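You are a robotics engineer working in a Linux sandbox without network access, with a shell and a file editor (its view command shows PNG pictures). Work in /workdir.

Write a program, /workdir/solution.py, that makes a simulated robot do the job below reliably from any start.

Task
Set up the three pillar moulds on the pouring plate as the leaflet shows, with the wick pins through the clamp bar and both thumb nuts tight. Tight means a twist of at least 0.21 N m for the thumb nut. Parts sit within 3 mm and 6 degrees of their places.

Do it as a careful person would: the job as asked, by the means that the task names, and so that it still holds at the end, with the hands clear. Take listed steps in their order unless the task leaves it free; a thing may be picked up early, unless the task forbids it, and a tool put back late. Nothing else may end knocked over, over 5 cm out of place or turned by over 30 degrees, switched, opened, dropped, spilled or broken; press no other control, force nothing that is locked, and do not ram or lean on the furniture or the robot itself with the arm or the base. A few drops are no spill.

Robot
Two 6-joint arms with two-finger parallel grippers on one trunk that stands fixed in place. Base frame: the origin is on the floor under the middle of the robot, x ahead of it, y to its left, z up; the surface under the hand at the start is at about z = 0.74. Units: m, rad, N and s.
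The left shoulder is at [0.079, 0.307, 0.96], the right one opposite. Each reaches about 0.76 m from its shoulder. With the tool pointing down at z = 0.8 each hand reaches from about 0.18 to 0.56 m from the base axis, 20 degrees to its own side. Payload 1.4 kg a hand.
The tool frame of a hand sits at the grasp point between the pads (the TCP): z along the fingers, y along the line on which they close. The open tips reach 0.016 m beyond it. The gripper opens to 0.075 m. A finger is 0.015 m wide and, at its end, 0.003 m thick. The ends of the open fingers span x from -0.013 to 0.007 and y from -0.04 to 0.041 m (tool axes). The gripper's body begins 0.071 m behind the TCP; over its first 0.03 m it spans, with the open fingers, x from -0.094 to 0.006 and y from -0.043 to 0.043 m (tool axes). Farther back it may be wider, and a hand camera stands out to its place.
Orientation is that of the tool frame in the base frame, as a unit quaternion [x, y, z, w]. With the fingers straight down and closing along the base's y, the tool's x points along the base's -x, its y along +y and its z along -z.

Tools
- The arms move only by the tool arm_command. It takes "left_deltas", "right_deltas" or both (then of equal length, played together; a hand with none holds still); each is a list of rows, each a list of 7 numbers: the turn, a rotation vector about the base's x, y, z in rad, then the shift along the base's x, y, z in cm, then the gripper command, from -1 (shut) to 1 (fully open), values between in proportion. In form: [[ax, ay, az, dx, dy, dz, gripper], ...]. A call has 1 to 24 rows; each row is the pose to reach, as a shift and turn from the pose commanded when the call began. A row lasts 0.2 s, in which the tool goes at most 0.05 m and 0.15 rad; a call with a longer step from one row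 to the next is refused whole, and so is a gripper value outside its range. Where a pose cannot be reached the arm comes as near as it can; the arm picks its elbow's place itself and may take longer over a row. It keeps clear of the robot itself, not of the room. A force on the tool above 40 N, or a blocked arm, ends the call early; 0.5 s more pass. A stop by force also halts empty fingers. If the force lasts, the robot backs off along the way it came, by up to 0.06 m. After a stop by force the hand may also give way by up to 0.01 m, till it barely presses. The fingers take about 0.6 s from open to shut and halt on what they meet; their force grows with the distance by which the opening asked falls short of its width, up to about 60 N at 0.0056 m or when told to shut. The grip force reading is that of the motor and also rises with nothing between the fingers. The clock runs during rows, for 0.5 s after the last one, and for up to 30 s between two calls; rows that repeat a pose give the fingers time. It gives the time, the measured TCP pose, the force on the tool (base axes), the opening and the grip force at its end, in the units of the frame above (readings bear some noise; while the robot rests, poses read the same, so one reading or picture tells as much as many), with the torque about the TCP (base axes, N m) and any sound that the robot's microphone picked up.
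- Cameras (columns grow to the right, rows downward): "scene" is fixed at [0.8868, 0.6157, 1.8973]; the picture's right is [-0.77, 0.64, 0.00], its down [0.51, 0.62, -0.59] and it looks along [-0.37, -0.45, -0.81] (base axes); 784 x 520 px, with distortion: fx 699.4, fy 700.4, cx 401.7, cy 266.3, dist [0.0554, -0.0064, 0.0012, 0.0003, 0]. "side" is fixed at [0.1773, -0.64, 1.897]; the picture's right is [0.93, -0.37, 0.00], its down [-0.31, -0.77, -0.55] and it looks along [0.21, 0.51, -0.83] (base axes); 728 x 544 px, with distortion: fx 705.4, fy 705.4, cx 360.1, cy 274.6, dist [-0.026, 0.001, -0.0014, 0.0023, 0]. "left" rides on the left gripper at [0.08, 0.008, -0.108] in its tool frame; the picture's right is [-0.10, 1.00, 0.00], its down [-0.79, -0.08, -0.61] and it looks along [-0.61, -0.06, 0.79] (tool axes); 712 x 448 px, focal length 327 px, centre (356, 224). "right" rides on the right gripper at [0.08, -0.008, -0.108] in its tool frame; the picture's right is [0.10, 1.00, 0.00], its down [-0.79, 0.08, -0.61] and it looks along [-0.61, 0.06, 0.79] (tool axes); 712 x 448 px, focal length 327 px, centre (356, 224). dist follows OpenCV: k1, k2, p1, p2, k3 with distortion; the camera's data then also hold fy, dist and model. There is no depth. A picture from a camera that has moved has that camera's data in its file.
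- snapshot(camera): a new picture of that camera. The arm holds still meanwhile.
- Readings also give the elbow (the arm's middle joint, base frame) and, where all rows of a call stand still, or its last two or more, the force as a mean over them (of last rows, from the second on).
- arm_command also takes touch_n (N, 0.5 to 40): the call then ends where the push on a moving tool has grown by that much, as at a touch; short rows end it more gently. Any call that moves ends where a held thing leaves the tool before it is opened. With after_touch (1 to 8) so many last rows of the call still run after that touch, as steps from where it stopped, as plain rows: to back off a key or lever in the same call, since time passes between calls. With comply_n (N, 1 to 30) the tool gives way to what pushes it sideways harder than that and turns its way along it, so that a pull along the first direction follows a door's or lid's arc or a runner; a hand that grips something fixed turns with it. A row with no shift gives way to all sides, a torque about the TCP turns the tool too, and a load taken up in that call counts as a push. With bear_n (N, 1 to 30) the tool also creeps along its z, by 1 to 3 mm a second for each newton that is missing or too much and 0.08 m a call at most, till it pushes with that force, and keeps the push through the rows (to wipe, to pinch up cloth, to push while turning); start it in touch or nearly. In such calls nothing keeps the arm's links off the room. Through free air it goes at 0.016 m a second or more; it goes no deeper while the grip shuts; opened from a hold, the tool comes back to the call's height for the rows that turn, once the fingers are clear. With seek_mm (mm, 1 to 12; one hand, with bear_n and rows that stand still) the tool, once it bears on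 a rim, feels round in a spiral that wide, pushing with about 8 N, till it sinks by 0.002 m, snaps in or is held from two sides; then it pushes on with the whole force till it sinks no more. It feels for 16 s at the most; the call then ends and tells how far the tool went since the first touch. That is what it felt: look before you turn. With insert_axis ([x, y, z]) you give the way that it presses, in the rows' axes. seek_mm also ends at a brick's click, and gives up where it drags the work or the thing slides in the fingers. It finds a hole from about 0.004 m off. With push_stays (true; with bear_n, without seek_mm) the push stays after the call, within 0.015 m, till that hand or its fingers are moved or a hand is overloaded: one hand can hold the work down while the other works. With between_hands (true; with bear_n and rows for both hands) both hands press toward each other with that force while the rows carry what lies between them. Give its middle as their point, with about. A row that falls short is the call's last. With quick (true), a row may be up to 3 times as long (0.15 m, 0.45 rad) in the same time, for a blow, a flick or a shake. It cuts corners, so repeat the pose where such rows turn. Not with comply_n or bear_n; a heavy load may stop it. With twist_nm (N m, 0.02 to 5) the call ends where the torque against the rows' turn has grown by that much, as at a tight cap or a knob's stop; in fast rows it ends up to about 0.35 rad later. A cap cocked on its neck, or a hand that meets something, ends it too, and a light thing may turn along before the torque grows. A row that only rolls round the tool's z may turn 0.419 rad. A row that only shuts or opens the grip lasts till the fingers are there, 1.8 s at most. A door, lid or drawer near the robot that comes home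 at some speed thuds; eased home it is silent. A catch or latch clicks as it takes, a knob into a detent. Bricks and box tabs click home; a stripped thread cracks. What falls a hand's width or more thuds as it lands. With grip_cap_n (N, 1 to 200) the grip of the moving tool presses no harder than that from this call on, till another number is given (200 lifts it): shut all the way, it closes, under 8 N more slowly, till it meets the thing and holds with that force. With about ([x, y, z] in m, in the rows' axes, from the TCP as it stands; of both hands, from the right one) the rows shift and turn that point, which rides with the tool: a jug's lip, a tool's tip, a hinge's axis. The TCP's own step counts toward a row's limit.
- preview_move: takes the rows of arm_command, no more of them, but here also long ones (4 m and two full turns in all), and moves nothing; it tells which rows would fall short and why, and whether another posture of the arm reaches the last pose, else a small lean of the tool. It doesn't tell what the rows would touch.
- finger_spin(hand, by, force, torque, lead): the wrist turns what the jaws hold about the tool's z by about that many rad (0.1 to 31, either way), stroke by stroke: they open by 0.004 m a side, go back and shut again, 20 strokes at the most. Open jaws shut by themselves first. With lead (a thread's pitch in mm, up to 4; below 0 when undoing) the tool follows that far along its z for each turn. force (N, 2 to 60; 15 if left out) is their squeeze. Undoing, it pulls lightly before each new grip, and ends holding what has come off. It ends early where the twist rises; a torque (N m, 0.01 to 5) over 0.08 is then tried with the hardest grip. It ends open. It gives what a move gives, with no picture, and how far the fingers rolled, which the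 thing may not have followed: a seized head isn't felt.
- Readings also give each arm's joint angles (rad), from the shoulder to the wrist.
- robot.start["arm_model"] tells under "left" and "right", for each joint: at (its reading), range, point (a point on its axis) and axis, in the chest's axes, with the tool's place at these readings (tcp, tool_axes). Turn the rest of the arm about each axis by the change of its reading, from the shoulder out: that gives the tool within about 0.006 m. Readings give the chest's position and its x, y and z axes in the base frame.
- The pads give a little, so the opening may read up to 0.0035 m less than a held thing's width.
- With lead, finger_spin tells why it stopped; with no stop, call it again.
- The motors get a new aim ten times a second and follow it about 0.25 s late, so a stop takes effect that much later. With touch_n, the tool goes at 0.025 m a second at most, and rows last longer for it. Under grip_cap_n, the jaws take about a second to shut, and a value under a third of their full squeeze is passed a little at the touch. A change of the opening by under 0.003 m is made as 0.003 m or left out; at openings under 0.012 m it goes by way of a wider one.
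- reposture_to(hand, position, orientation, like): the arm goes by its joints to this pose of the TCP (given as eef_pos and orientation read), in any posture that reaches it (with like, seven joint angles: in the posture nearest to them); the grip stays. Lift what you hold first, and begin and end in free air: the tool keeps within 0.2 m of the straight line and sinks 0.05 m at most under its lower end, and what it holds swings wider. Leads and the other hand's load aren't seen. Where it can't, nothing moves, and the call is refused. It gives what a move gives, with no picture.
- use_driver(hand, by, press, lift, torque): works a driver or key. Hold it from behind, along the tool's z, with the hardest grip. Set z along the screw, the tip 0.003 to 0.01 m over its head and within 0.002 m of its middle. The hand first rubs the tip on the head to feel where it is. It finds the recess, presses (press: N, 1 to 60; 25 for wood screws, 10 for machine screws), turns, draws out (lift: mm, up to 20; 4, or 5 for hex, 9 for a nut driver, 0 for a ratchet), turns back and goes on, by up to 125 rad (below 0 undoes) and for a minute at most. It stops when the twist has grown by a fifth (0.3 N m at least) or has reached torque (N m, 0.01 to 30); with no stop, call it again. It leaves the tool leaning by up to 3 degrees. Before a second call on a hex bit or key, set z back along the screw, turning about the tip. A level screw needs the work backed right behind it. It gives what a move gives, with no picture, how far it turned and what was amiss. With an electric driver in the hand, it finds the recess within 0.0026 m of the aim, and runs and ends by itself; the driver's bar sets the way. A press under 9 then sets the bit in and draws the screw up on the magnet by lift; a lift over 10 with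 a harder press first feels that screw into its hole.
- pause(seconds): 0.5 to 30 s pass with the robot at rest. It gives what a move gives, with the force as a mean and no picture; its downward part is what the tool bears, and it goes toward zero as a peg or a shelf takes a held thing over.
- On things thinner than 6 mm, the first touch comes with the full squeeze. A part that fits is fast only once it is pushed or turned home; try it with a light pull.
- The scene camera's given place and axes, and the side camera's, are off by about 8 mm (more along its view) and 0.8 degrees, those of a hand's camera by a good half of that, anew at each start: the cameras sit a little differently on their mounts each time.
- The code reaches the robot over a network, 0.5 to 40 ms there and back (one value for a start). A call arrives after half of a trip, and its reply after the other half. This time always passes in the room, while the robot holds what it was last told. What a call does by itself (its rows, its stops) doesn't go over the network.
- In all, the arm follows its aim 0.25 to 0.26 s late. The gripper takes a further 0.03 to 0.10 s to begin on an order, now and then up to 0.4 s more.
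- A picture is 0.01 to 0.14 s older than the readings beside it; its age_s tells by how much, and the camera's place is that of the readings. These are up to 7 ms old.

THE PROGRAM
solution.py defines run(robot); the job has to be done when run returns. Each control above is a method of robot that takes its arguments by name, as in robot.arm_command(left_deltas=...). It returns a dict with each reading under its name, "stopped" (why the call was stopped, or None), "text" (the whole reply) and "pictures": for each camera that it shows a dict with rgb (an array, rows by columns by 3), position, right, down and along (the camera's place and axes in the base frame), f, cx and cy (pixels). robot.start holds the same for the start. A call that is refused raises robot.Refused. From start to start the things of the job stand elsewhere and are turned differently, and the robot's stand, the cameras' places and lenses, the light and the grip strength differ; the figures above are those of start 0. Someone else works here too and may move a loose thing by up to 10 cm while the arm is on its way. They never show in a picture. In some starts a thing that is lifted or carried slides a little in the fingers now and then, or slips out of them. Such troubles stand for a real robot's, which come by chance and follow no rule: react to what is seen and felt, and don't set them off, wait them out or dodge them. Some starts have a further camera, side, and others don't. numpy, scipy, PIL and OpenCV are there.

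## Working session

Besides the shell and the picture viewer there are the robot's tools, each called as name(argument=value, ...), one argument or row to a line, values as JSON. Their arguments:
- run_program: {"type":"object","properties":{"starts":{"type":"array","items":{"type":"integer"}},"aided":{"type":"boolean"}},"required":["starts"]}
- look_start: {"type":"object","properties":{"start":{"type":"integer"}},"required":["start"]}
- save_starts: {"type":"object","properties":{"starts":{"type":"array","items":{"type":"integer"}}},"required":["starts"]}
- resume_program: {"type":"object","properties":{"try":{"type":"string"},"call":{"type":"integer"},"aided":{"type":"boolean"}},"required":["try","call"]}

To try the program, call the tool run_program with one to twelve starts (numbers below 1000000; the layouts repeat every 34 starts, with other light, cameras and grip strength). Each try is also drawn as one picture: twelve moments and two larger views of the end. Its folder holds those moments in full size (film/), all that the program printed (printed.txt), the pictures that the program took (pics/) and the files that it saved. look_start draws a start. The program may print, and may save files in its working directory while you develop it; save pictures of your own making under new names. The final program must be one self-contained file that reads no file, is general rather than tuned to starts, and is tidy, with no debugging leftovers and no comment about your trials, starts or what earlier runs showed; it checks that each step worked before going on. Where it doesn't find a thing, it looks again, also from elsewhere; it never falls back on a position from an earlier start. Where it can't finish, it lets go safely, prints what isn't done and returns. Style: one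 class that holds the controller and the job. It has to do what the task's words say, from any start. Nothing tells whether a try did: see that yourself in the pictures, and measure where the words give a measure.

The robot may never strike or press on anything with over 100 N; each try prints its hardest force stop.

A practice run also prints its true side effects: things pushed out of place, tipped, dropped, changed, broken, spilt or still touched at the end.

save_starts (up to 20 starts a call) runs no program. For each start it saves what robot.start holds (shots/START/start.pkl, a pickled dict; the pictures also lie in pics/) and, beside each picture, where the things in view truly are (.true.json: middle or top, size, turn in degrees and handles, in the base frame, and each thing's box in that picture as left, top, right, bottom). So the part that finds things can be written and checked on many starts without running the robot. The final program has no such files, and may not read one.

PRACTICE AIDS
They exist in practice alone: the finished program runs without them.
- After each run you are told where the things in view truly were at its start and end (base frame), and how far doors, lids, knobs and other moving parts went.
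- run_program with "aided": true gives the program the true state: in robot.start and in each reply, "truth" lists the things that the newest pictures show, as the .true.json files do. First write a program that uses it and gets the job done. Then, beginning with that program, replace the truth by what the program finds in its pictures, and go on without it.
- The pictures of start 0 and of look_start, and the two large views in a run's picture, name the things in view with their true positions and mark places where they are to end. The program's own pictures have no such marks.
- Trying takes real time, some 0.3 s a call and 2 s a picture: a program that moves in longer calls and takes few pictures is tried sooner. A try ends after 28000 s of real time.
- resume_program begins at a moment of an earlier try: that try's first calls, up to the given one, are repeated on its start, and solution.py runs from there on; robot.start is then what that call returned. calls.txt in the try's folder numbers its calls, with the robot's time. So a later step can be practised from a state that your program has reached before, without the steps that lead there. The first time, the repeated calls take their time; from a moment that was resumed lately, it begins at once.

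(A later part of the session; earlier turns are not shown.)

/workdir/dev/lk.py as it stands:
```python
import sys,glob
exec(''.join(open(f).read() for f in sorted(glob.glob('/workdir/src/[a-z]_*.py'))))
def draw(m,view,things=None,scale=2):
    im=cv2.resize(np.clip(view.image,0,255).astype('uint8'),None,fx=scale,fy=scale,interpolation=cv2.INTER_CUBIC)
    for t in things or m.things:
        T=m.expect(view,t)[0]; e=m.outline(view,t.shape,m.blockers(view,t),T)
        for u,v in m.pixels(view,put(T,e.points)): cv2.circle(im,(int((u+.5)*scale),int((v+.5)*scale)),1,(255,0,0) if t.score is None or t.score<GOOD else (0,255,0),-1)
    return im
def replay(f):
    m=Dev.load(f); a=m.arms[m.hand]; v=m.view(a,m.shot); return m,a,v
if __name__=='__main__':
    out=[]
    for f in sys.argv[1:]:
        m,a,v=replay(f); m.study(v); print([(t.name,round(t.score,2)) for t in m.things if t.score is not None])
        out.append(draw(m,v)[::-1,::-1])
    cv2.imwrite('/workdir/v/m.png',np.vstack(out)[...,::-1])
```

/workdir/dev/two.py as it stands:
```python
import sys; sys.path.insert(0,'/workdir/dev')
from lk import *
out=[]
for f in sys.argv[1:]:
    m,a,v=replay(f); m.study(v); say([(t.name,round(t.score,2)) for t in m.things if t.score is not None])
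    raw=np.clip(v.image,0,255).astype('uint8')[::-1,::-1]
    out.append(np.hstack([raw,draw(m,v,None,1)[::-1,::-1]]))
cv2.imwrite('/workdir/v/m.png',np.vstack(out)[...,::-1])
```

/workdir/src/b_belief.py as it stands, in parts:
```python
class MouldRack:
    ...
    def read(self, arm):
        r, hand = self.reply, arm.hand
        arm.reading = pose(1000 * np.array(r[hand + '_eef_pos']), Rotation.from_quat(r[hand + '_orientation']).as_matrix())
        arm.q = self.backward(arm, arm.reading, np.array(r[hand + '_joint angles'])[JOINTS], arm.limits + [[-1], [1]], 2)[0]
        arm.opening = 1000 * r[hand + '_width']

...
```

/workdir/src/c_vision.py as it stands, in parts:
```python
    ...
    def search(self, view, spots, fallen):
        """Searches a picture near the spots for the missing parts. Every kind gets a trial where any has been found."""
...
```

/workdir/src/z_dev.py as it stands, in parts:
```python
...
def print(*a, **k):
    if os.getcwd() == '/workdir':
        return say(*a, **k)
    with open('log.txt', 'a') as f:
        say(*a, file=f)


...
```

```bash
cd /workdir; grep -n "TROUBLE\|STEP" runs/049_start55/log.txt | head -30; awk '/STEP .* square seal/{f=1} f' runs/049_start55/log.txt | cut -c1-200 | head -110
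```

```text
1:STEP 0 parts found
22:STEP 1 plate within reach
39:STEP 2 round seal at the round pocket
53:STEP 3 hexagon seal at the hexagon pocket
67:STEP 4 square seal at the square pocket
81: TROUBLE 93 199.6 RuntimeError('the square seal does not sit in its place')
82:STEP 4 square seal at the square pocket
105:STEP 5 wick pin at the hexagon pocket
113: TROUBLE 151 294.9 RuntimeError('the wick pin slipped out of the fingers')
128:STEP 5 wick pin at the hexagon pocket
144:STEP 6 wick pin at the round pocket
158:STEP 7 wick pin at the square pocket
159: TROUBLE 215 402.1 RuntimeError('the wick pin is out of reach')
160:STEP 7 wick pin at the square pocket
161: TROUBLE 216 405.5 RuntimeError('the wick pin is out of reach')
162:STEP 7 wick pin at the square pocket
163: TROUBLE 216 405.5 RuntimeError('the wick pin is out of reach')
164:STEP 7 wick pin at the square pocket
165: TROUBLE 216 405.5 RuntimeError('the wick pin is out of reach')
166:STEP 7 wick pin at the square pocket
167: TROUBLE 216 405.5 RuntimeError('the wick pin is out of reach')
168:STEP 7 wick pin at the square pocket
169: TROUBLE 216 405.5 RuntimeError('the wick pin is out of reach')
170:STEP 7 wick pin at the square pocket
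171: TROUBLE 216 405.5 RuntimeError('the wick pin is out of reach')
STEP 4 square seal at the square pocket
 grasp square seal 1.1 left 10
  look 71 left t=168.7 [-0.1 -0.8 -0.2] [ 0.   0.1 -0. ] ppl0.97 hse1.00 wpi1.11 sse1.03 0.2 
  look 73 left t=170.5 [ 0.4 -0.4  0.3] [-0.   0.2  0. ] ppl0.92 wpi1.04 sse1.06 0.1 
  settle True 4 [[0.2, 0.3, -0.1]] sag [ 1. -2. -1.  2. -1. -1.] fr [2. 6. 3. 3. 3. 3.]
  jaws 34.8 11.1
  look 82 left t=185.5 [1.2 1.3 1. ] [0.1 0.  0.2] ppl1.01 rse1.06 hse1.01 sse1.06 rtu1.06 tnu0.95 0.4  slid [ 0.2  0.1 -0.1] [-0.   0.4  0.2]
  look 84 left t=187.5 [-0.1 -0.   0.1] [-0. -0. -0.] ppl1.00 rse1.07 hse1.03 sse1.05 rtu1.01 0.3  slid [-0. -0.  0.] [ 0.  -0.1  0. ]
  look 89 left t=195.5 [-0.8 -0.5  0.4] [-0.1 -0.1 -0.1] ppl0.94 rse1.08 hse1.05 sse1.06 rtu1.01 0.3  slid [ 0.  0. -0.] [-0.   0.1 -0. ]
    off [-0.4 -0.1  1. ] [ 0.2 -0.  -0.6] [[1.4, -0.3, 5.0]]
    off [-0.4 -0.1  1. ] [ 0.2 -0.  -0.6] [[1.4, -0.3, 5.0]]
  look 93 left t=199.6 [0.7 1.  0.2] [0.  0.1 0.1] ppl1.04 rse1.06 hse0.99 sse0.96 rtu1.12 stu0.99 tnu1.02 0.5 
   cmp square seal [460.1  54.4 775.3] [3.1 3.4 2.3] 1.1 -89.0 tilt 0 rel [78.  0. 22.]
    off [-0.7 -0.   2.1] [ 0.   0.  -0.3] []
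 TROUBLE 93 199.6 RuntimeError('the square seal does not sit in its place')
STEP 4 square seal at the square pocket
 grasp square seal 1.6 left -10
  look 96 left t=208.6 [-0.4  0.2 -0.9] [-0.  -0.1 -0. ] ppl0.94 cba1.16 rse0.97 hse0.97 sse0.95 0.5 
  look 98 left t=210.6 [-0.4  0.7 -0. ] [ 0.  -0.1  0.1] ppl0.98 cba1.12 rse0.97 sse0.97 0.4 
  settle True 4 [[-0.3, 0.6, -0.3]] sag [ 2. -1. -4.  2.  0.  3.] fr [1. 6. 3. 3. 3. 3.]
  jaws 35.2 10.8
  look 108 left t=227.9 [ 0.2 -0.1 -0.5] [ 0.  -0.2  0. ] ppl1.03 wpi0.97 hse0.94 wpi1.03 sse1.03 0.3  slid [-1.5  0.   1.4] [-0.1 -1.1  0.2]
  look 114 left t=235.4 [ 0.2  0.2 -0.9] [ 0.1 -0.1 -0.1] ppl0.93 wpi1.08 rse0.96 hse0.99 wpi1.13 sse0.97 0.3 
   cmp square seal [427.9 338.5 761.4] [0.9 3.5 0.4] 1.3 -179.0 tilt 0 rel [-206.6  -23.3   10. ]
 grasp square seal 1.1 left 10
  look 116 left t=238.5 [-0.8 -0.4  0.5] [ 0.   0.  -0.1] ppl0.97 wpi1.11 rse0.95 hse0.97 wpi1.05 sse1.01 0.4 
  look 118 left t=240.6 [-0.1  0.6  0.4] [-0.2  0.1 -0. ] ppl0.99 wpi1.05 rse0.93 hse0.94 wpi1.03 sse1.06 0.3 
  settle True 5 [[0.3, -0.1, -0.2]] sag [ 1. -6.  3. -0.  1.  1.] fr [2. 7. 4. 4. 3. 3.]
  jaws 34.8 11.0
  look 128 left t=255.8 [0.3 1.1 0.3] [-0.1  0.   0.2] ppl0.91 rse1.07 hse1.08 sse1.08 rtu1.04 tnu1.03 0.4  slid [ 0.5  0.  -0.6] [-0.   0.6  0.1]
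  look 130 left t=257.5 [-0.1  0.2  0.4] [-0.  0. -0.] ppl1.01 rse1.08 hse1.04 sse1.07 rtu1.03 0.3  slid [-0. -0. -0.] [ 0.  -0.1 -0. ]
  look 135 left t=265.6 [-0.5 -0.5 -0.4] [ 0.  -0.1 -0.1] ppl0.96 rse1.09 hse1.07 sse1.06 rtu0.97 0.3  slid [-0.  0. -0.] [-0. -0. -0.]
    off [-0.1  0.7  0.2] [ 0.4 -0.1 -1. ] [[0.3, -0.5, 5.7]]
    off [-0.1  0.7  0.2] [ 0.4 -0.1 -1. ] [[0.3, -0.5, 5.7]]
  look 139 left t=269.7 [-1.2  1.2  0.5] [-0.   0.1 -0.1] ppl1.03 rse1.03 hse1.00 sse0.94 rtu1.14 stu1.03 tnu1.05 0.5 
   cmp square seal [458.3  55.  774.8] [1.3 4.  1.8] 0.7 -180.0 tilt 0 rel [78.   0.1 22. ]
    off [-0.6  0.1  1.4] [ 0.  -0.1 -0.7] []
CHECKPOINT stage 5 call 139 t=269.7 cpu=67 clock=09:40:38
STEP 5 wick pin at the hexagon pocket
 grasp wick pin 0.2 left 0
  look 142 left t=277.6 [-0.3 -0.2 -0. ] [-0.1 -0.  -0.1] ppl1.10 wpi1.08 0.1 
  look 144 left t=279.3 [ 0.4 -0.5  0.1] [-0. -0.  0.] wpi1.08 0.1 
  jaws 2.1 35.2
  look 150 left t=293.2 [-1.1 -1.6 -0.5] [-0.  -0.2  0. ] ppl0.97 cba1.13 wpi0.60 rse0.93 hse0.94 sse0.92 0.5  slid [0. 0. 0.] [0. 0. 0.]
  FORGET wick pin [455. 210. 788.] 0.6042242227788641
   ! 151 294.9 stopped in row 4 (left hand): the held thing left the tool; the commanded pose is now the measured one {} [455. 209. 843.] 0.0
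 TROUBLE 151 294.9 RuntimeError('the wick pin slipped out of the fingers')
  ANCHOR 152
  look 154 left t=299.9 [-1.   0.1  0.2] [-0.1  0.  -0.2] ppl1.06 rse0.98 hse0.84 wpi1.13 sse0.83 0.3 
  finds [] 70
  fallen [('wick pin', 0.53, [-102.0, 76.0, 26.0], 110), ('wick pin', 0.51, [-100.0, 77.0, 24.0], 87), ('wick pin', 0.5, [-100.0, 71.0, 31.0], 107), ('wick pin', 0.5, [-102.0, 77.0, 25.0], 83)] 87
  look 156 left t=320.6 [-0.7 -0.4 -0.9] [ 0.2  0.  -0. ] ppl1.07 cba1.12 rse0.99 hse0.90 wpi0.48 0.3 
  refuted wick pin 110
   cmp wick pin [534.6 233.5 776.6] [75.6 67.5  7.6] 18.4 -114.0 tilt 96 rel [-36.9   4.9  18. ]
  look 158 left t=322.4 [-0.8 -0.2 -0.5] [0.2 0.1 0. ] ppl1.02 cba1.14 rse0.96 hse0.94 wpi0.45 0.3 
  refuted wick pin 99
   cmp wick pin [549.9 232.5 758.6] [ 90.9  66.5 -10.4] 8.2 -114.0 tilt 96 rel [-36.9   4.9  18. ]
  look 160 left t=325.0 [ 0.3  1.2 -1. ] [-0.  -0.   0.2] ppl1.08 cba1.10 rse0.96 hse0.92 sse0.90 wpi0.99 0.3 
  look 162 left t=329.4 [-0.8  0.1  0.8] [-0.   0.   0.1] ppl1.05 rse1.01 hse0.90 sse0.86 rtu1.09 wpi1.08 0.4 
  confirmed wick pin 96
   cmp wick pin [460.1 170.7 771.4] [1.1 4.7 2.4] 60.4 -114.0 tilt 96 rel [-36.9   4.9  18. ]
STEP 5 wick pin at the hexagon pocket
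 grasp wick pin 0.3 left 0
  look 164 left t=334.2 [ 0.4 -0.7  0.2] [-0.1 -0.1 -0. ] wpi1.07 wpi1.16 0.1 
  look 166 left t=335.9 [-0.  -0.7  0.1] [ 0.   0.  -0.1] wpi1.10 wpi1.11 0.1 
  settle True 4 [[0.1, -0.3, 0.5]] sag [ 1. -0. -2.  3.  1.  1.] fr [2. 7. 2. 4. 4. 4.]
  jaws 2.1 34.5
  look 175 left t=352.9 [-1.1 -0.8  0.2] [-0.1 -0.3  0.1] ppl1.01 cba1.12 wpi1.00 hse0.86 wpi0.98 0.4  slid [-0.4 -0.1  0.4] [0.  0.3 0. ]
  look 177 left t=354.7 [-0.2 -0.5 -0.1] [ 0.  -0.1 -0. ] ppl1.02 cba1.15 wpi1.02 hse0.91 wpi0.97 0.3  slid [-0.2 -0.   0.4] [-0.   0.3  0. ]
  settle True 7 [[0.1, 0.7, 0.0], [0.1, 0.7, 0.0]] sag [-0.  0. -4.  3.  1. -1.] fr [2. 7. 2. 3. 3. 3.]
  look 187 left t=363.2 [-0.   0.   0.8] [ 0.1 -0.1  0.1] ppl1.01 cba1.15 wpi1.08 hse0.92 wpi0.96 0.3  slid [ 0. -0.  0.] [ 0. -0.  0.]
    off [ 0.  -1.6 -2.6] [-0.1  0.3 -0.2] [[-0.5, -0.3, 3.9]]
    off [ 0.  -1.6 -2.6] [-0.1  0.3 -0.2] [[-0.5, -0.3, 3.9]]
  look 191 left t=367.3 [-0.3  0.1 -0.5] [-0.1 -0.2  0. ] ppl1.02 cba1.14 wpi1.07 rse0.89 hse0.92 wpi0.98 0.3 
   cmp wick pin [455.5 211.2 829.4] [0.5 3.2 0.4] -73.6 150.0 tilt 0 rel [-79.   2.  78.]
    off [ 0.2 -0.5 -0.3] [ 0.6 -0.  -0. ] []
CHECKPOINT stage 6 call 191 t=367.3 cpu=92 clock=09:43:05
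STEP 6 wick pin at the round pocket
 grasp wick pin 0.5 left 10
  look 194 left t=374.8 [-0.5 -0.8 -0.2] [-0.1  0.1 -0. ] wpi1.16 0.1 
  look 196 left t=376.4 [-0.5 -0.3 -0.2] [0. 0. 0.] wpi1.13 0.1 
  jaws 2.1 34.3
  look 203 left t=390.2 [0.2 0.  0. ] [ 0.   0.1 -0.1] ppl0.99 wpi1.00 rse0.95 hse0.94 wpi1.10 sse0.93 rtu1.01 stu0.99 wpi1.09 0.4  slid [-0.4  0.  -0.1] [-0.  -0.7  0. ]
  look 205 left t=392.0 [0.1 0.5 0.2] [-0.1 -0.   0. ] ppl0.99 wpi1.02 rse0.97 hse0.97 wpi1.16 sse0.89 rtu1.01 stu1.03 wpi1.08 0.4  slid [ 0.  -0.  -0.1] [-0.  -0.2  0. ]
  look 211 left t=397.7 [ 0.6 -0.1  0.5] [0.2 0.  0.1] ppl1.01 wpi1.00 rse0.99 hse0.95 wpi1.15 sse0.87 rtu0.98 stu1.03 wpi1.11 0.4  slid [-0.2 -0.   0.2] [ 0.   0.1 -0. ]
    off [ 0.3 -0.1 -0.6] [ 0.1 -0.1  0.1] [[-0.5, 0.7, 4.9]]
    off [ 0.3 -0.1 -0.6] [ 0.1 -0.1  0.1] [[-0.5, 0.7, 4.9]]
  look 215 left t=402.1 [-0.   0.2 -0.2] [-0.1  0.1 -0. ] ppl1.02 cba1.07 wpi1.01 rse0.97 hse0.90 wpi1.12 sse0.85 rtu1.04 stu1.02 wpi1.17 0.4 
   cmp wick pin [457.4 133.  828.9] [ 2.4  4.  -0.1] -28.5 -136.0 tilt 0 rel [ 0. -0. 78.]
    off [ 0.2 -0.3 -0.6] [ 0.4  0.7 -0. ] []
CHECKPOINT stage 7 call 215 t=402.1 cpu=96 clock=09:43:57
STEP 7 wick pin at the square pocket
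 TROUBLE 215 402.1 RuntimeError('the wick pin is out of reach')
STEP 7 wick pin at the square pocket
 TROUBLE 216 405.5 RuntimeError('the wick pin is out of reach')
STEP 7 wick pin at the square pocket
 TROUBLE 216 405.5 RuntimeError('the wick pin is out of reach')
STEP 7 wick pin at the square pocket
 TROUBLE 216 405.5 RuntimeError('the wick pin is out of reach')
STEP 7 wick pin at the square pocket
 TROUBLE 216 405.5 RuntimeError('the wick pin is out of reach')
STEP 7 wick pin at the square pocket
 TROUBLE 216 405.5 RuntimeError('the wick pin is out of reach')
STEP 7 wick pin at the square pocket
 TROUBLE 216 405.5 RuntimeError('the wick pin is out of reach')
FAILED wick pin at the square pocket the wick pin is out of reach
let go None 417.8
```

```bash
cd /workdir; for d in runs/*; do if [ -f $d/log.txt ] && ! grep -q "inject\|x16" $d/solution.py 2>/dev/null; then grep -B4 "TROUBLE.*slipped" $d/log.txt | grep -v "^--" | cut -c1-130 | sed "s|^|$(basename $d) |" ; fi; done | grep -v FORGET | tail -120
```

```text
047_start30   look 33 left t=82.7 [0.1 1.2 0.5] [-0.2 -0.1 -0.1] ppl0.91 hse1.05 sse1.08 wpi1.05 wpi1.04 wpi1.04 0.2 
047_start30   jaws 34.4 5.5
047_start30 DROP 39 hexagon seal f=0.35 at [-197.  -95.   60.] -> [-201.  -91.   10.] tilt 0 
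047_start30  TROUBLE 40 95.1 RuntimeError('the hexagon seal slipped out of the fingers')
047_start30   look 46 left t=102.7 [-0.2  0.3  0.4] [ 0.1 -0.1 -0. ] ppl0.99 cba0.99 sse1.02 wpi1.02 wpi0.96 rse1.00 hse1.03 0.2 
047_start30   jaws 35.3 13.0
047_start30 DROP 53 hexagon seal f=0.31 at [-205.  -86.   68.] -> [-185. -102.   10.] tilt 0 
047_start30  TROUBLE 54 115.2 RuntimeError('the hexagon seal slipped out of the fingers')
047_start9   look 186 left t=303.8 [0.5 0.4 0. ] [ 0.2 -0.   0.1] stu1.04 cco0.93 htu0.99 0.2 
047_start9   jaws 45.5 39.5
047_start9 DROP 192 hexagon tube f=0.59 at [-11. -99.  81.] -> [  -8. -101.   42.] tilt 0 
047_start9  TROUBLE 193 315.9 RuntimeError('the hexagon tube slipped out of the fingers')
047_start9   look 199 left t=324.5 [ 0.4 -0.9  0.9] [ 0.   0.1 -0. ] ppl0.99 cba1.10 hse0.99 wpi1.02 rse0.85 sse0.96 stu1.03 wpi1.01 htu1.06 
047_start9   jaws 45.5 39.5
047_start9 DROP 205 hexagon tube f=0.57 at [-77. -75. 132.] -> [-79. -70.  43.] tilt 0 
047_start9  TROUBLE 206 335.4 RuntimeError('the hexagon tube slipped out of the fingers')
047_start9   look 237 right t=384.2 [-0.5 -0.6  0.4] [0.  0.3 0. ] ppl0.96 wpi1.03 rse1.08 stu1.09 rtu1.04 tnu1.01 0.2 
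047_start9   jaws 49.1 39.1
047_start9 DROP 244 round tube f=0.43 at [182. -53. 108.] -> [183. -57.  42.] tilt 0 
047_start9  TROUBLE 245 396.8 RuntimeError('the round tube slipped out of the fingers')
048_start11   settle True 4 [[-0.1, -0.2, -0.5]] sag [-1. -3.  4. -3. -1. -1.] fr [2. 6. 4. 4. 3. 3.]
048_start11   jaws 45.6 40.8
048_start11 DROP 176 hexagon tube f=0.78 at [-14.   0. 159.] -> [-20. 148.  16.] tilt 90 BAD
048_start11  TROUBLE 177 296.5 RuntimeError('the hexagon tube slipped out of the fingers')
048_start12   look 104 left t=374.6 [-0.1  0.   0.6] [ 0.  -0.1  0.1] ppl1.08 cba1.08 wpi1.04 rse1.05 hse1.00 wpi0.99 0.2 
048_start12   jaws 42.0 8.1
048_start12 DROP 110 round seal f=0.89 at [ -3. -13.  43.] -> [ 0. -9. 26.] tilt 8 BAD
048_start12  TROUBLE 111 390.8 RuntimeError('the round seal slipped out of the fingers')
048_start12   look 142 left t=451.2 [-0.5  0.9 -0.1] [ 0.  -0.1  0. ] ppl1.02 cba1.08 hse1.05 rse1.02 0.3 
048_start12   jaws 41.5 8.9
048_start12 DROP 150 round seal f=0.66 at [-0. -4. 33.] -> [ 2. -3. 24.] tilt 5 BAD
048_start12  TROUBLE 151 465.2 RuntimeError('the round seal slipped out of the fingers')
048_start12   look 295 left t=922.2 [-0.8 -0.1  0.3] [ 0.1 -0.2  0. ] wpi1.01 wpi1.08 cco0.82 0.1 
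048_start12   jaws 2.0 52.2
048_start12 DROP 301 wick pin f=0.85 at [-80. -17.  64.] -> [-79. -16.  86.] tilt 0 BAD
048_start12  TROUBLE 302 935.4 RuntimeError('the wick pin slipped out of the fingers')
048_start12   look 536 left t=1211.9 [ 0.2 -0.8 -0.2] [-0.1 -0.  -0. ] cco0.68 wpi1.08 0.1 
048_start12   jaws 1.8 51.7
048_start12 DROP 545 wick pin f=0.70 at [-52. -70.  68.] -> [-49. -66.  55.] tilt 4 BAD
048_start12  TROUBLE 546 1228.1 RuntimeError('the wick pin slipped out of the fingers')
048_start13   look 162 left t=255.8 [ 0.7 -0.6  0.3] [ 0.   0.  -0.1] wpi1.10 wpi1.11 0.1 
048_start13   jaws 2.0 35.0
048_start13 DROP 169 wick pin f=0.84 at [-11. -21.  65.] -> [-12. -13.  86.] tilt 0 BAD
048_start13  TROUBLE 170 270.1 RuntimeError('the wick pin slipped out of the fingers')
048_start20   look 182 left t=332.1 [-0.5 -0.3  0.2] [ 0.1  0.  -0.1] ppl0.95 cba1.03 sse0.99 wpi1.02 stu1.04 cco1.03 tnu0.99 htu1.05 0.3 
048_start20   jaws 45.4 40.4
048_start20 DROP 189 hexagon tube f=0.61 at [ 62. -77. 217.] -> [ 23. -52.  36.] tilt 76 BAD
048_start20  TROUBLE 190 345.2 RuntimeError('the hexagon tube slipped out of the fingers')
048_start20   look 343 left t=619.5 [-0.1  0.5  0.5] [ 0.3 -0.1  0.1] stu1.08 rtu1.05 tnu0.99 cco1.06 tnu0.92 0.2 
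048_start20   jaws 41.5 39.9
048_start20 DROP 349 square tube f=0.62 at [106. -54. 174.] -> [  88. -124.   30.] tilt 77 BAD
048_start20  TROUBLE 350 631.4 RuntimeError('the square tube slipped out of the fingers')
048_start20   settle True 4 [[0.2, -0.4, 0.4]] sag [ -1.  -8.  17. -15.  -3.  -3.] fr [3. 4. 2. 1. 5. 3.]
048_start20   jaws 48.8 39.8
048_start20 DROP 417 round tube f=0.79 at [ 30. -35. 189.] -> [ 80. -90.  25.] tilt 90 BAD
048_start20  TROUBLE 418 770.6 RuntimeError('the round tube slipped out of the fingers')
048_start26   look 171 left t=298.6 [-1.1 -0.8  0.8] [ 0.1 -0.  -0.1] ppl1.05 htu1.05 sse1.03 stu0.96 cco0.94 tnu1.03 cco1.10 0.3 
048_start26   jaws 45.5 36.3
048_start26 DROP 179 hexagon tube f=0.83 at [-51. -29. 137.] -> [-15. -95.  23.] tilt 90 BAD
048_start26  TROUBLE 180 313.9 RuntimeError('the hexagon tube slipped out of the fingers')
048_start26   look 246 left t=442.5 [ 0.1 -0.1  0.3] [0.  0.1 0.1] ppl0.96 hse1.01 wpi0.97 htu1.04 0.2 
048_start26   jaws 45.5 37.0
048_start26 DROP 252 hexagon tube f=0.67 at [-119.  -30.  205.] -> [-252. -184.   23.] tilt 90 BAD
048_start26  TROUBLE 253 454.8 RuntimeError('the hexagon tube slipped out of the fingers')
048_start26   look 297 left t=562.6 [ 0.1  0.7 -1.1] [0.2 0.1 0.1] rtu0.99 tnu0.92 cco1.05 tnu1.03 0.2 
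048_start26   jaws 48.9 35.6
048_start26 DROP 305 round tube f=0.91 at [ -1. -11. 144.] -> [  8. -78.  31.] tilt 100 BAD
048_start26  TROUBLE 306 579.1 RuntimeError('the round tube slipped out of the fingers')
048_start29   look 165 left t=302.2 [-0.7 -1.4  0. ] [ 0.3 -0.1 -0.1] ppl0.98 cba1.16 sse1.02 stu0.97 htu1.00 tnu0.88 tnu1.03 cco1.01 cco1.08 
048_start29   jaws 45.5 40.5
048_start29 DROP 171 hexagon tube f=0.99 at [-78.   1. 144.] -> [-79.   1.  66.] tilt 0 BAD
048_start29  TROUBLE 172 315.6 RuntimeError('the hexagon tube slipped out of the fingers')
048_start29   look 211 left t=391.8 [ 0.1 -0.9  0. ] [-0.1  0.   0. ] ppl0.96 cba1.01 wpi0.70 rse1.03 stu1.08 htu1.11 0.3 
048_start29   jaws 45.5 40.1
048_start29 DROP 217 hexagon tube f=0.98 at [-78.   1. 141.] -> [-116.  126.   19.] tilt 99 BAD
048_start29  TROUBLE 218 403.3 RuntimeError('the hexagon tube slipped out of the fingers')
048_start3   look 29 left t=90.7 [-0.2 -0.7  1.2] [-0.1  0.1  0.1] ppl1.15 hse1.10 cba1.13 rse1.07 wpi1.11 0.2 
048_start3   jaws 42.3 7.6
048_start3 DROP 35 round seal f=0.82 at [-10. -26.  47.] -> [-10. -23.  26.] tilt 0 BAD
048_start3  TROUBLE 36 105.1 RuntimeError('the round seal slipped out of the fingers')
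048_start3   look 88 left t=214.9 [ 0.  -0.2  1. ] [0. 0. 0.] ppl1.02 sse1.04 rse1.03 hse1.08 0.2 
048_start3   jaws 42.3 6.9
048_start3 DROP 94 round seal f=0.79 at [-2. -4. 37.] -> [-2. -4. 25.] tilt 6 BAD
048_start3  TROUBLE 95 225.5 RuntimeError('the round seal slipped out of the fingers')
048_start30   look 21 left t=68.4 [-0.4 -0.1 -0.1] [-0.1 -0.1  0.1] ppl1.09 cba1.13 hse1.09 rse1.06 wpi1.10 0.2 
048_start30   jaws 42.0 8.3
048_start30 DROP 29 round seal f=0.63 at [ -47. -102.   48.] -> [ -49. -102.   10.] tilt 0 
048_start30  TROUBLE 30 84.1 RuntimeError('the round seal slipped out of the fingers')
048_start30   look 61 left t=124.5 [0.5 0.8 0.4] [-0.1 -0.  -0.2] ppl0.97 hse1.05 wpi1.06 wpi1.04 sse1.07 wpi1.00 0.2 
048_start30   jaws 33.9 11.6
048_start30 DROP 67 hexagon seal f=0.60 at [ -64. -115.   48.] -> [ -70. -110.   16.] tilt 15 BAD
048_start30  TROUBLE 68 139.6 RuntimeError('the hexagon seal slipped out of the fingers')
048_start30   look 122 left t=238.0 [-0.3 -0.  -0.1] [ 0. -0. -0.] wpi1.01 wpi0.99 wpi1.08 0.1 
048_start30   jaws 2.0 36.7
048_start30 DROP 130 wick pin f=0.92 at [-79.  -4.  55.] -> [-65.  54.  20.] tilt 111 BAD
048_start30  TROUBLE 131 254.4 RuntimeError('the wick pin slipped out of the fingers')
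048_start4   look 108 left t=194.4 [ 0.7 -0.5  0.1] [-0. -0.  0.] wpi1.10 0.1 
048_start4   jaws 2.1 35.9
048_start4 DROP 116 wick pin f=0.74 at [-83. -53.  69.] -> [ -87. -123.   13.] tilt 88 BAD
048_start4  TROUBLE 117 210.1 RuntimeError('the wick pin slipped out of the fingers')
048_start4   settle True 5 [[-0.5, 0.7, -1.1]] sag [ 1. -1. -3.  1.  2.  2.] fr [3. 8. 3. 3. 3. 4.]
048_start4   jaws 45.5 34.5
048_start4 DROP 263 hexagon tube f=0.77 at [-25. -14. 173.] -> [  8. -82.  32.] tilt 97 BAD
048_start4  TROUBLE 264 446.7 RuntimeError('the hexagon tube slipped out of the fingers')
048_start4   settle True 6 [[-0.2, -0.7, -0.1]] sag [ 1.  3. -8.  3.  0.  4.] fr [2. 6. 2. 2. 3. 3.]
048_start4   jaws 45.5 35.0
048_start4 DROP 339 hexagon tube f=1.00 at [-80.  -0. 144.] -> [-79.  -0.  66.] tilt 0 BAD
048_start4  TROUBLE 340 592.5 RuntimeError('the hexagon tube slipped out of the fingers')
049_start50   look 86 left t=243.3 [0.9 0.5 0.3] [-0.  -0.  -0.1] rse0.99 hse0.99 wpi0.97 wpi1.06 cba1.04 ppl1.05 0.2 
049_start50   jaws 41.8 6.4
049_start50    ! 90 252.8 stopped in row 15 (left hand): the held thing left the tool; the commanded pose is now the measured one {} [373. 418
049_start50  TROUBLE 90 252.8 RuntimeError('the round seal slipped out of the fingers')
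049_start51   look 292 left t=491.1 [ 0.1 -0.8  0.5] [ 0.1 -0.1 -0. ] ppl0.96 cba1.05 rtu1.02 stu1.04 0.3 
049_start51   jaws 21.1 60.3
049_start51    ! 295 494.9 stopped in row 4 (left hand): the held thing left the tool; the commanded pose is now the measured one {} [389. 262
049_start51  TROUBLE 295 494.9 RuntimeError('the clamp bar slipped out of the fingers')
049_start55   jaws 2.1 35.2
049_start55   look 150 left t=293.2 [-1.1 -1.6 -0.5] [-0.  -0.2  0. ] ppl0.97 cba1.13 wpi0.60 rse0.93 hse0.94 sse0.92 0.5  slid [0. 0. 0.] [0.
049_start55    ! 151 294.9 stopped in row 4 (left hand): the held thing left the tool; the commanded pose is now the measured one {} [455. 209
049_start55  TROUBLE 151 294.9 RuntimeError('the wick pin slipped out of the fingers')
```

```bash
cd /workdir; python3 dev/two.py runs/049_start55/lk_150.pkl runs/049_start55/lk_160.pkl runs/049_start55/lk_93.pkl | cut -c1-200; for d in runs/*; do if [ -f $d/log.txt ] && ! grep -q "^DROP" $d/log.txt; then grep -B3 "TROUBLE.*slipped" $d/log.txt | grep  "   ! " | cut -c1-180 | sed "s|^|$(basename $d) |" ; fi; done; echo; grep -h -o "slid \[[^]]*\] \[[^]]*\]" runs/04[0-9]*/log.txt | tr -d '[]' | awk '{m=sqrt($2*$2+$4*$4); if (m>3.5) print}' | head -50
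```

```text
  look 150 left t=293.2 [-1.1 -1.6 -0.5] [-0.  -0.2  0. ] ppl0.97 cba1.13 wpi0.60 rse0.93 hse0.94 sse0.92 0.6  slid [0. 0. 0.] [0. 0. 0.]
[('plate', np.float64(0.97)), ('clamp bar', np.float64(1.13)), ('wick pin', np.float64(0.6)), ('round seal', np.float64(0.93)), ('hexagon seal', np.float64(0.94)), ('square seal', np.float64(0.92))]
  look 160 left t=325.0 [ 0.3  1.2 -1. ] [-0.  -0.   0.2] ppl1.08 cba1.10 rse0.96 hse0.92 sse0.90 wpi0.99 0.5 
[('plate', np.float64(1.08)), ('clamp bar', np.float64(1.1)), ('round seal', np.float64(0.96)), ('hexagon seal', np.float64(0.92)), ('square seal', np.float64(0.9)), ('wick pin', np.float64(0.99))]
  look 93 left t=199.6 [0.7 1.  0.2] [0.  0.1 0.1] ppl1.04 rse1.06 hse0.99 sse0.96 rtu1.12 stu0.99 tnu1.02 0.7 
[('plate', np.float64(1.04)), ('round seal', np.float64(1.06)), ('hexagon seal', np.float64(0.99)), ('square seal', np.float64(0.96)), ('round tube', np.float64(1.12)), ('square tube', np.float64(0.99
033_start14    ! 36 101.3 stopped in row 10 (left hand): the held thing left the tool; the commanded pose is now the measured one {} [517.  42. 780.] 10.2
033_start27    ! 371 598.0 stopped in row 7 (right hand): the held thing left the tool; the commanded pose is now the measured one {} [ 489. -164.  879.] 0.0
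033_start27    ! 384 613.1 stopped in row 4 (right hand): the held thing left the tool; the commanded pose is now the measured one {} [ 494. -207.  789.] 0.0
040_start10    ! 40 100.1 stopped in row 9 (left hand): the held thing left the tool; the commanded pose is now the measured one {} [517. 148. 782.] 0.0
040_start14    ! 43 99.9 stopped in row 6 (left hand): the held thing left the tool; the commanded pose is now the measured one {} [533.  40. 781.] 0.0
040_start14    ! 54 125.3 stopped in row 14 (left hand): the held thing left the tool; the commanded pose is now the measured one {} [483.  44. 782.] 0.0
041_start14    ! 100 184.3 stopped in row 13 (left hand): the held thing left the tool; the commanded pose is now the measured one {} [536. 134. 972.] 4.3
044_start14    ! 302 461.4 stopped in row 4 (left hand): the held thing left the tool; the commanded pose is now the measured one {} [421.  75. 788.] 0.0
044_start18    ! 327 488.8 stopped in row 10 (left hand): the held thing left the tool; the commanded pose is now the measured one {} [488.  54. 910.] 0.0
044_start2    ! 380 552.4 stopped in row 10 (right hand): the held thing left the tool; the commanded pose is now the measured one {} [506.  -4. 916.] 0.0
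044_start24    ! 81 154.8 stopped in row 4 (left hand): the held thing left the tool; the commanded pose is now the measured one {} [558. 383. 802.] 23.8
044_start28    ! 80 152.7 stopped in row 15 (left hand): the held thing left the tool; the commanded pose is now the measured one {} [499.  75. 922.] 4.4
047_start11    ! 204 335.1 stopped in row 7 (left hand): the held thing left the tool; the commanded pose is now the measured one {} [417.  36. 932.] 0.0
049_start50    ! 90 252.8 stopped in row 15 (left hand): the held thing left the tool; the commanded pose is now the measured one {} [373. 418. 825.] 12.7
049_start51    ! 295 494.9 stopped in row 4 (left hand): the held thing left the tool; the commanded pose is now the measured one {} [389. 262. 790.] 0.0
049_start55    ! 151 294.9 stopped in row 4 (left hand): the held thing left the tool; the commanded pose is now the measured one {} [455. 209. 843.] 0.0

slid 17.7 -2.2  6.9 -1.  -1.3  0.1
slid 19.2  1.7 10.1 -1.4 -0.6  1.2
slid 15.7  1.4  7.5 -0.6 -1.3  0.3
slid  3.7  0.  -1.6 -0.1  1.5 -0. 
slid -0.3 -0.2 -4.1 0.9 1.4 0.4
slid  2.  -0.1  5.9  0.  -0.9  0.1
slid  4.1  0.  -2.8 0.1 1.  0. 
slid  3.8  0.  -1.2 0.1 1.6 0. 
slid 0.3 0.2 5.1 -0.4 -0.8  0.1
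slid 7.5 0.7 4.9 -2.9  1.   0. 
slid -1.2 -0.3  6.9  1.9  3.6 -0.1
slid 4.8 0.2 7.4 -0.8 -1.2 -0.1
slid -6.7  0.5 -3.6 -0.8 -6.9  0. 
slid -9.1 -1.2  6.2  1.6 -9.7  0.3
slid -11.   -0.7  -1.4  0.3 -6.6  0.2
slid  3.4  0.1 -1.  0.2 1.3 0.1
slid  2.2 -0.   9.7 -0.2 -2.2 -0. 
slid  5.8  0.7 11.4 -1.8 -2.1  0. 
slid  8.   0.2 12.3 0.1 1.5 0.1
slid  9.4  0.3 10.5  0.2 -2.6 -0.1
slid  7.   0.1 -0.7 -0.5  9.8  0.1
slid 11.2  0.8  9.5 -1.7 13.9  0.7
slid 16.9 -0.9  3.2  1.   5.8 -0.8
slid -4.3  0.1 -0.6 -0.1 -1.   0. 
slid -4.2 -0.1 -1.2  0.1 -1.2 -0.1
slid 1.1 0.1 6.3 -0.1 -1.1 -0. 
slid  3.6  0.1 -1.6 -0.   1.1 -0. 
slid -0.4  0.1  5.7 -0.2 -2.5 -0.2
slid  3.4 -0.1 -0.9  0.1  0.5 -0.1
slid  4.4  0.2 -0.7 -0.3  1.6  0.2
slid  1.5  0.2 17.9 -0.  -0.8  0.4
slid  3.8 -0.  -2.1 0.  2.9 0.1
slid  3.7  0.1 -2.3 -0.  3.  0.
slid  2.7  0.1 -2.4 -0.1  2.4  0. 
slid  2.9 -0.7  3.   0.4  0.5 -0.3
slid  2.4  0.1 -2.7 -0.   2.2  0.1
slid  5.1 -3.1  2.1  0.8  0.7 -2.1
```

View /workdir/v/m.png

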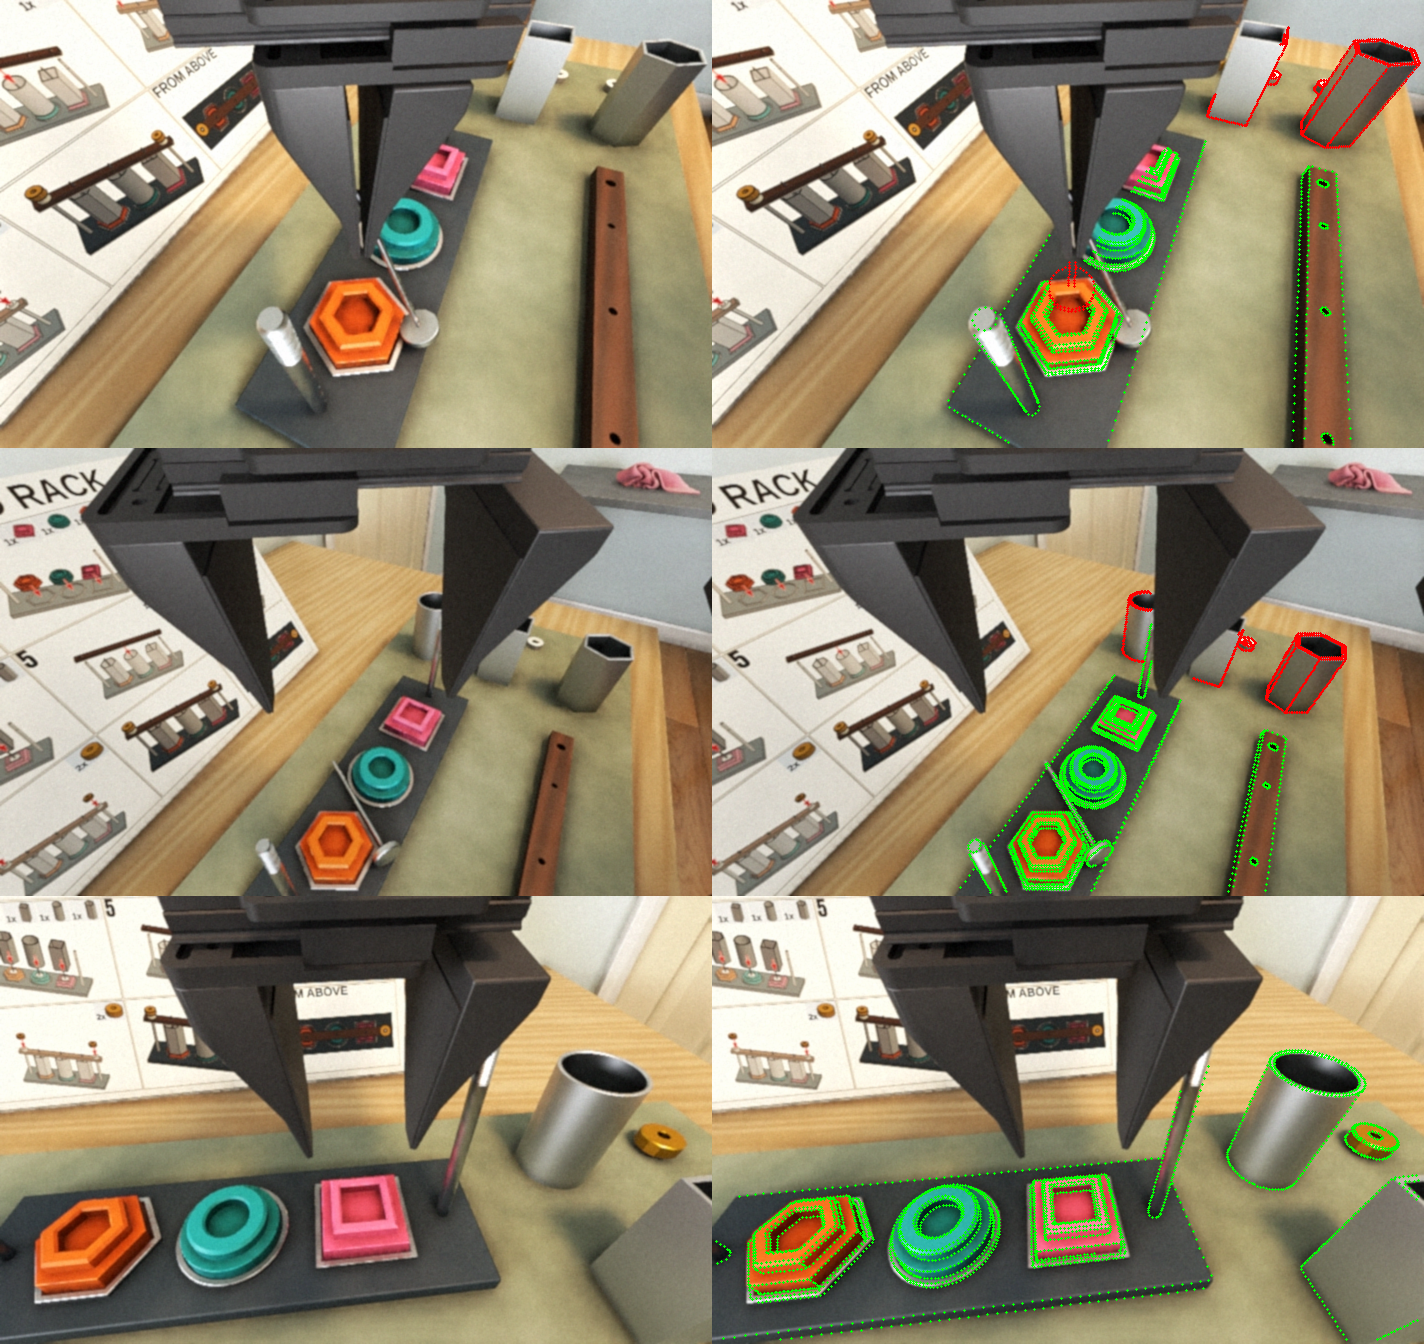

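```bash
cd /workdir; cat > dev/g2.py <<'E'
import glob,re,collections,numpy as np
big=[];offs=collections.defaultdict(list)
for f in sorted(glob.glob('/workdir/runs/04[4-9]*/log.txt')):
    L=open(f).read().split('\n'); inj=any(l.startswith('DROP') for l in L); cur=None; first=False
    for i,l in enumerate(L):
        if l.startswith(' grasp'): cur=' '.join(l.split()[1:3]); first=True
        m=re.search(r'slid \[([^]]*)\] \[([^]]*)\]',l)
        if m:
            v=np.array(m[1].split(),float); r=np.array(m[2].split(),float)
            if np.linalg.norm(v)>4.5 and first: print(f.split('/')[3],'inj' if inj else '',l.split()[1],cur,v,r)
            first=False
        if l.startswith('   cmp') and i+1<len(L) and L[i+1].startswith('    off') and 'rel' in l:
            name=' '.join(l.split()[1:3]); rel=re.search(r'rel \[([^]]*)\]',l)
            o=re.search(r'off \[([^]]*)\] \[([^]]*)\]',L[i+1])
            if rel: offs[name.split()[0] if 'collar' in name else name].append(np.r_[np.array(o[1].split(),float),np.array(o[2].split(),float),np.array(rel[1].split(),float)])
np.set_printoptions(precision=1,suppress=True,linewidth=200)
for k,v in offs.items():
    v=np.array(v); print(k,len(v),'z',np.percentile(v[:,2],[0,5,50,95,100]),'xy',np.percentile(np.hypot(v[:,0],v[:,1]),[50,95,100]),'lean',np.percentile(np.hypot(v[:,3],v[:,4]),[50,95,100]),'true z',collections.Counter(v[:,8].round().tolist()).most_common(5))
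E
python3 dev/g2.py; grep -h "^DROP" runs/04[5-8]*/log.txt | grep -v "seal\|pin\|tube" | head -40
```

```text
044_start14  274 square tube [ 2.  -0.1  5.9] [ 0.  -0.9  0.1]
047_start26 inj 101 square seal [0.3 0.2 5.1] [-0.4 -0.8  0.1]
048_start13 inj 107 wick pin [7.5 0.7 4.9] [-2.9  1.   0. ]
048_start19 inj 107 wick pin [4.8 0.2 7.4] [-0.8 -1.2 -0.1]
048_start3 inj 190 wick pin [ 2.2 -0.   9.7] [-0.2 -2.2 -0. ]
048_start3 inj 285 wick pin [ 5.8  0.7 11.4] [-1.8 -2.1  0. ]
048_start3 inj 452 wick pin [ 8.   0.2 12.3] [0.1 1.5 0.1]
048_start30 inj 327 wick pin [ 9.4  0.3 10.5] [ 0.2 -2.6 -0.1]
048_start4 inj 175 wick pin [11.2  0.8  9.5] [-1.7 13.9  0.7]
049_start40  255 square tube [1.1 0.1 6.3] [-0.1 -1.1 -0. ]
049_start66  224 square tube [ 1.5  0.2 17.9] [-0.  -0.8  0.4]
hexagon seal 43 z [-0.1 -0.1  0.2  0.6  1.3] xy [0.4 0.8 1.1] lean [0.4 1.  1.1] true z [(22.0, 40), (23.0, 3)]
round seal 42 z [-2.4 -1.8 -0.4  0.2  0.6] xy [0.7 1.4 1.7] lean [0.4 1.4 1.6] true z [(22.0, 42)]
square seal 42 z [-0.2 -0.1  0.4  1.4  2.1] xy [0.6 0.9 0.9] lean [0.3 1.1 1.6] true z [(22.0, 42)]
wick pin 113 z [-1.3 -0.9 -0.3  0.4  0.8] xy [ 0.4  1.1 10.3] lean [0.8 1.7 2.8] true z [(78.0, 111), (35.0, 1), (82.0, 1)]
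hexagon tube 27 z [-2.3 -1.7 -0.6 -0.1  0. ] xy [0.7 2.4 2.4] lean [0.5 1.5 1.7] true z [(66.0, 27)]
round tube 23 z [-1.  -0.8 -0.4  0.1  0.3] xy [0.5 1.2 1.3] lean [0.3 0.6 0.6] true z [(66.0, 20), (67.0, 3)]
square tube 25 z [-0.8 -0.8  0.   0.3  0.8] xy [0.5 1.9 2.2] lean [0.2 1.  1.4] true z [(66.0, 25)]
clamp bar 20 z [-0.1  0.3  0.6  0.9  1.1] xy [0.4 0.7 0.8] lean [0.3 0.9 0.9] true z [(115.0, 20)]
collar 39 z [0.  0.1 0.5 0.9 1.3] xy [0.4 0.7 0.9] lean [1.2 1.7 2.1] true z [(125.0, 38), (126.0, 1)]
thumb nut 38 z [1.4 1.6 2.2 2.6 2.7] xy [0.5 0.7 1. ] lean [0.3 0.6 0.7] true z [(145.0, 38)]
DROP 299 collar f=0.61 at [-109. -105.   29.] -> [-140. -106.    4.] tilt 0 
DROP 317 collar f=0.67 at [-182.  -32.  146.] -> [-179.  -31.    4.] tilt 0 
DROP 358 collar f=0.87 at [150.  -3. 164.] -> [205. -31.   4.] tilt 0 
DROP 383 collar f=0.82 at [150.  -4. 164.] -> [145.  -2. 125.] tilt 0 BAD
DROP 258 clamp bar f=0.98 at [ -1. -48. 156.] -> [ -0. -77.   6.] tilt 180 BAD
```

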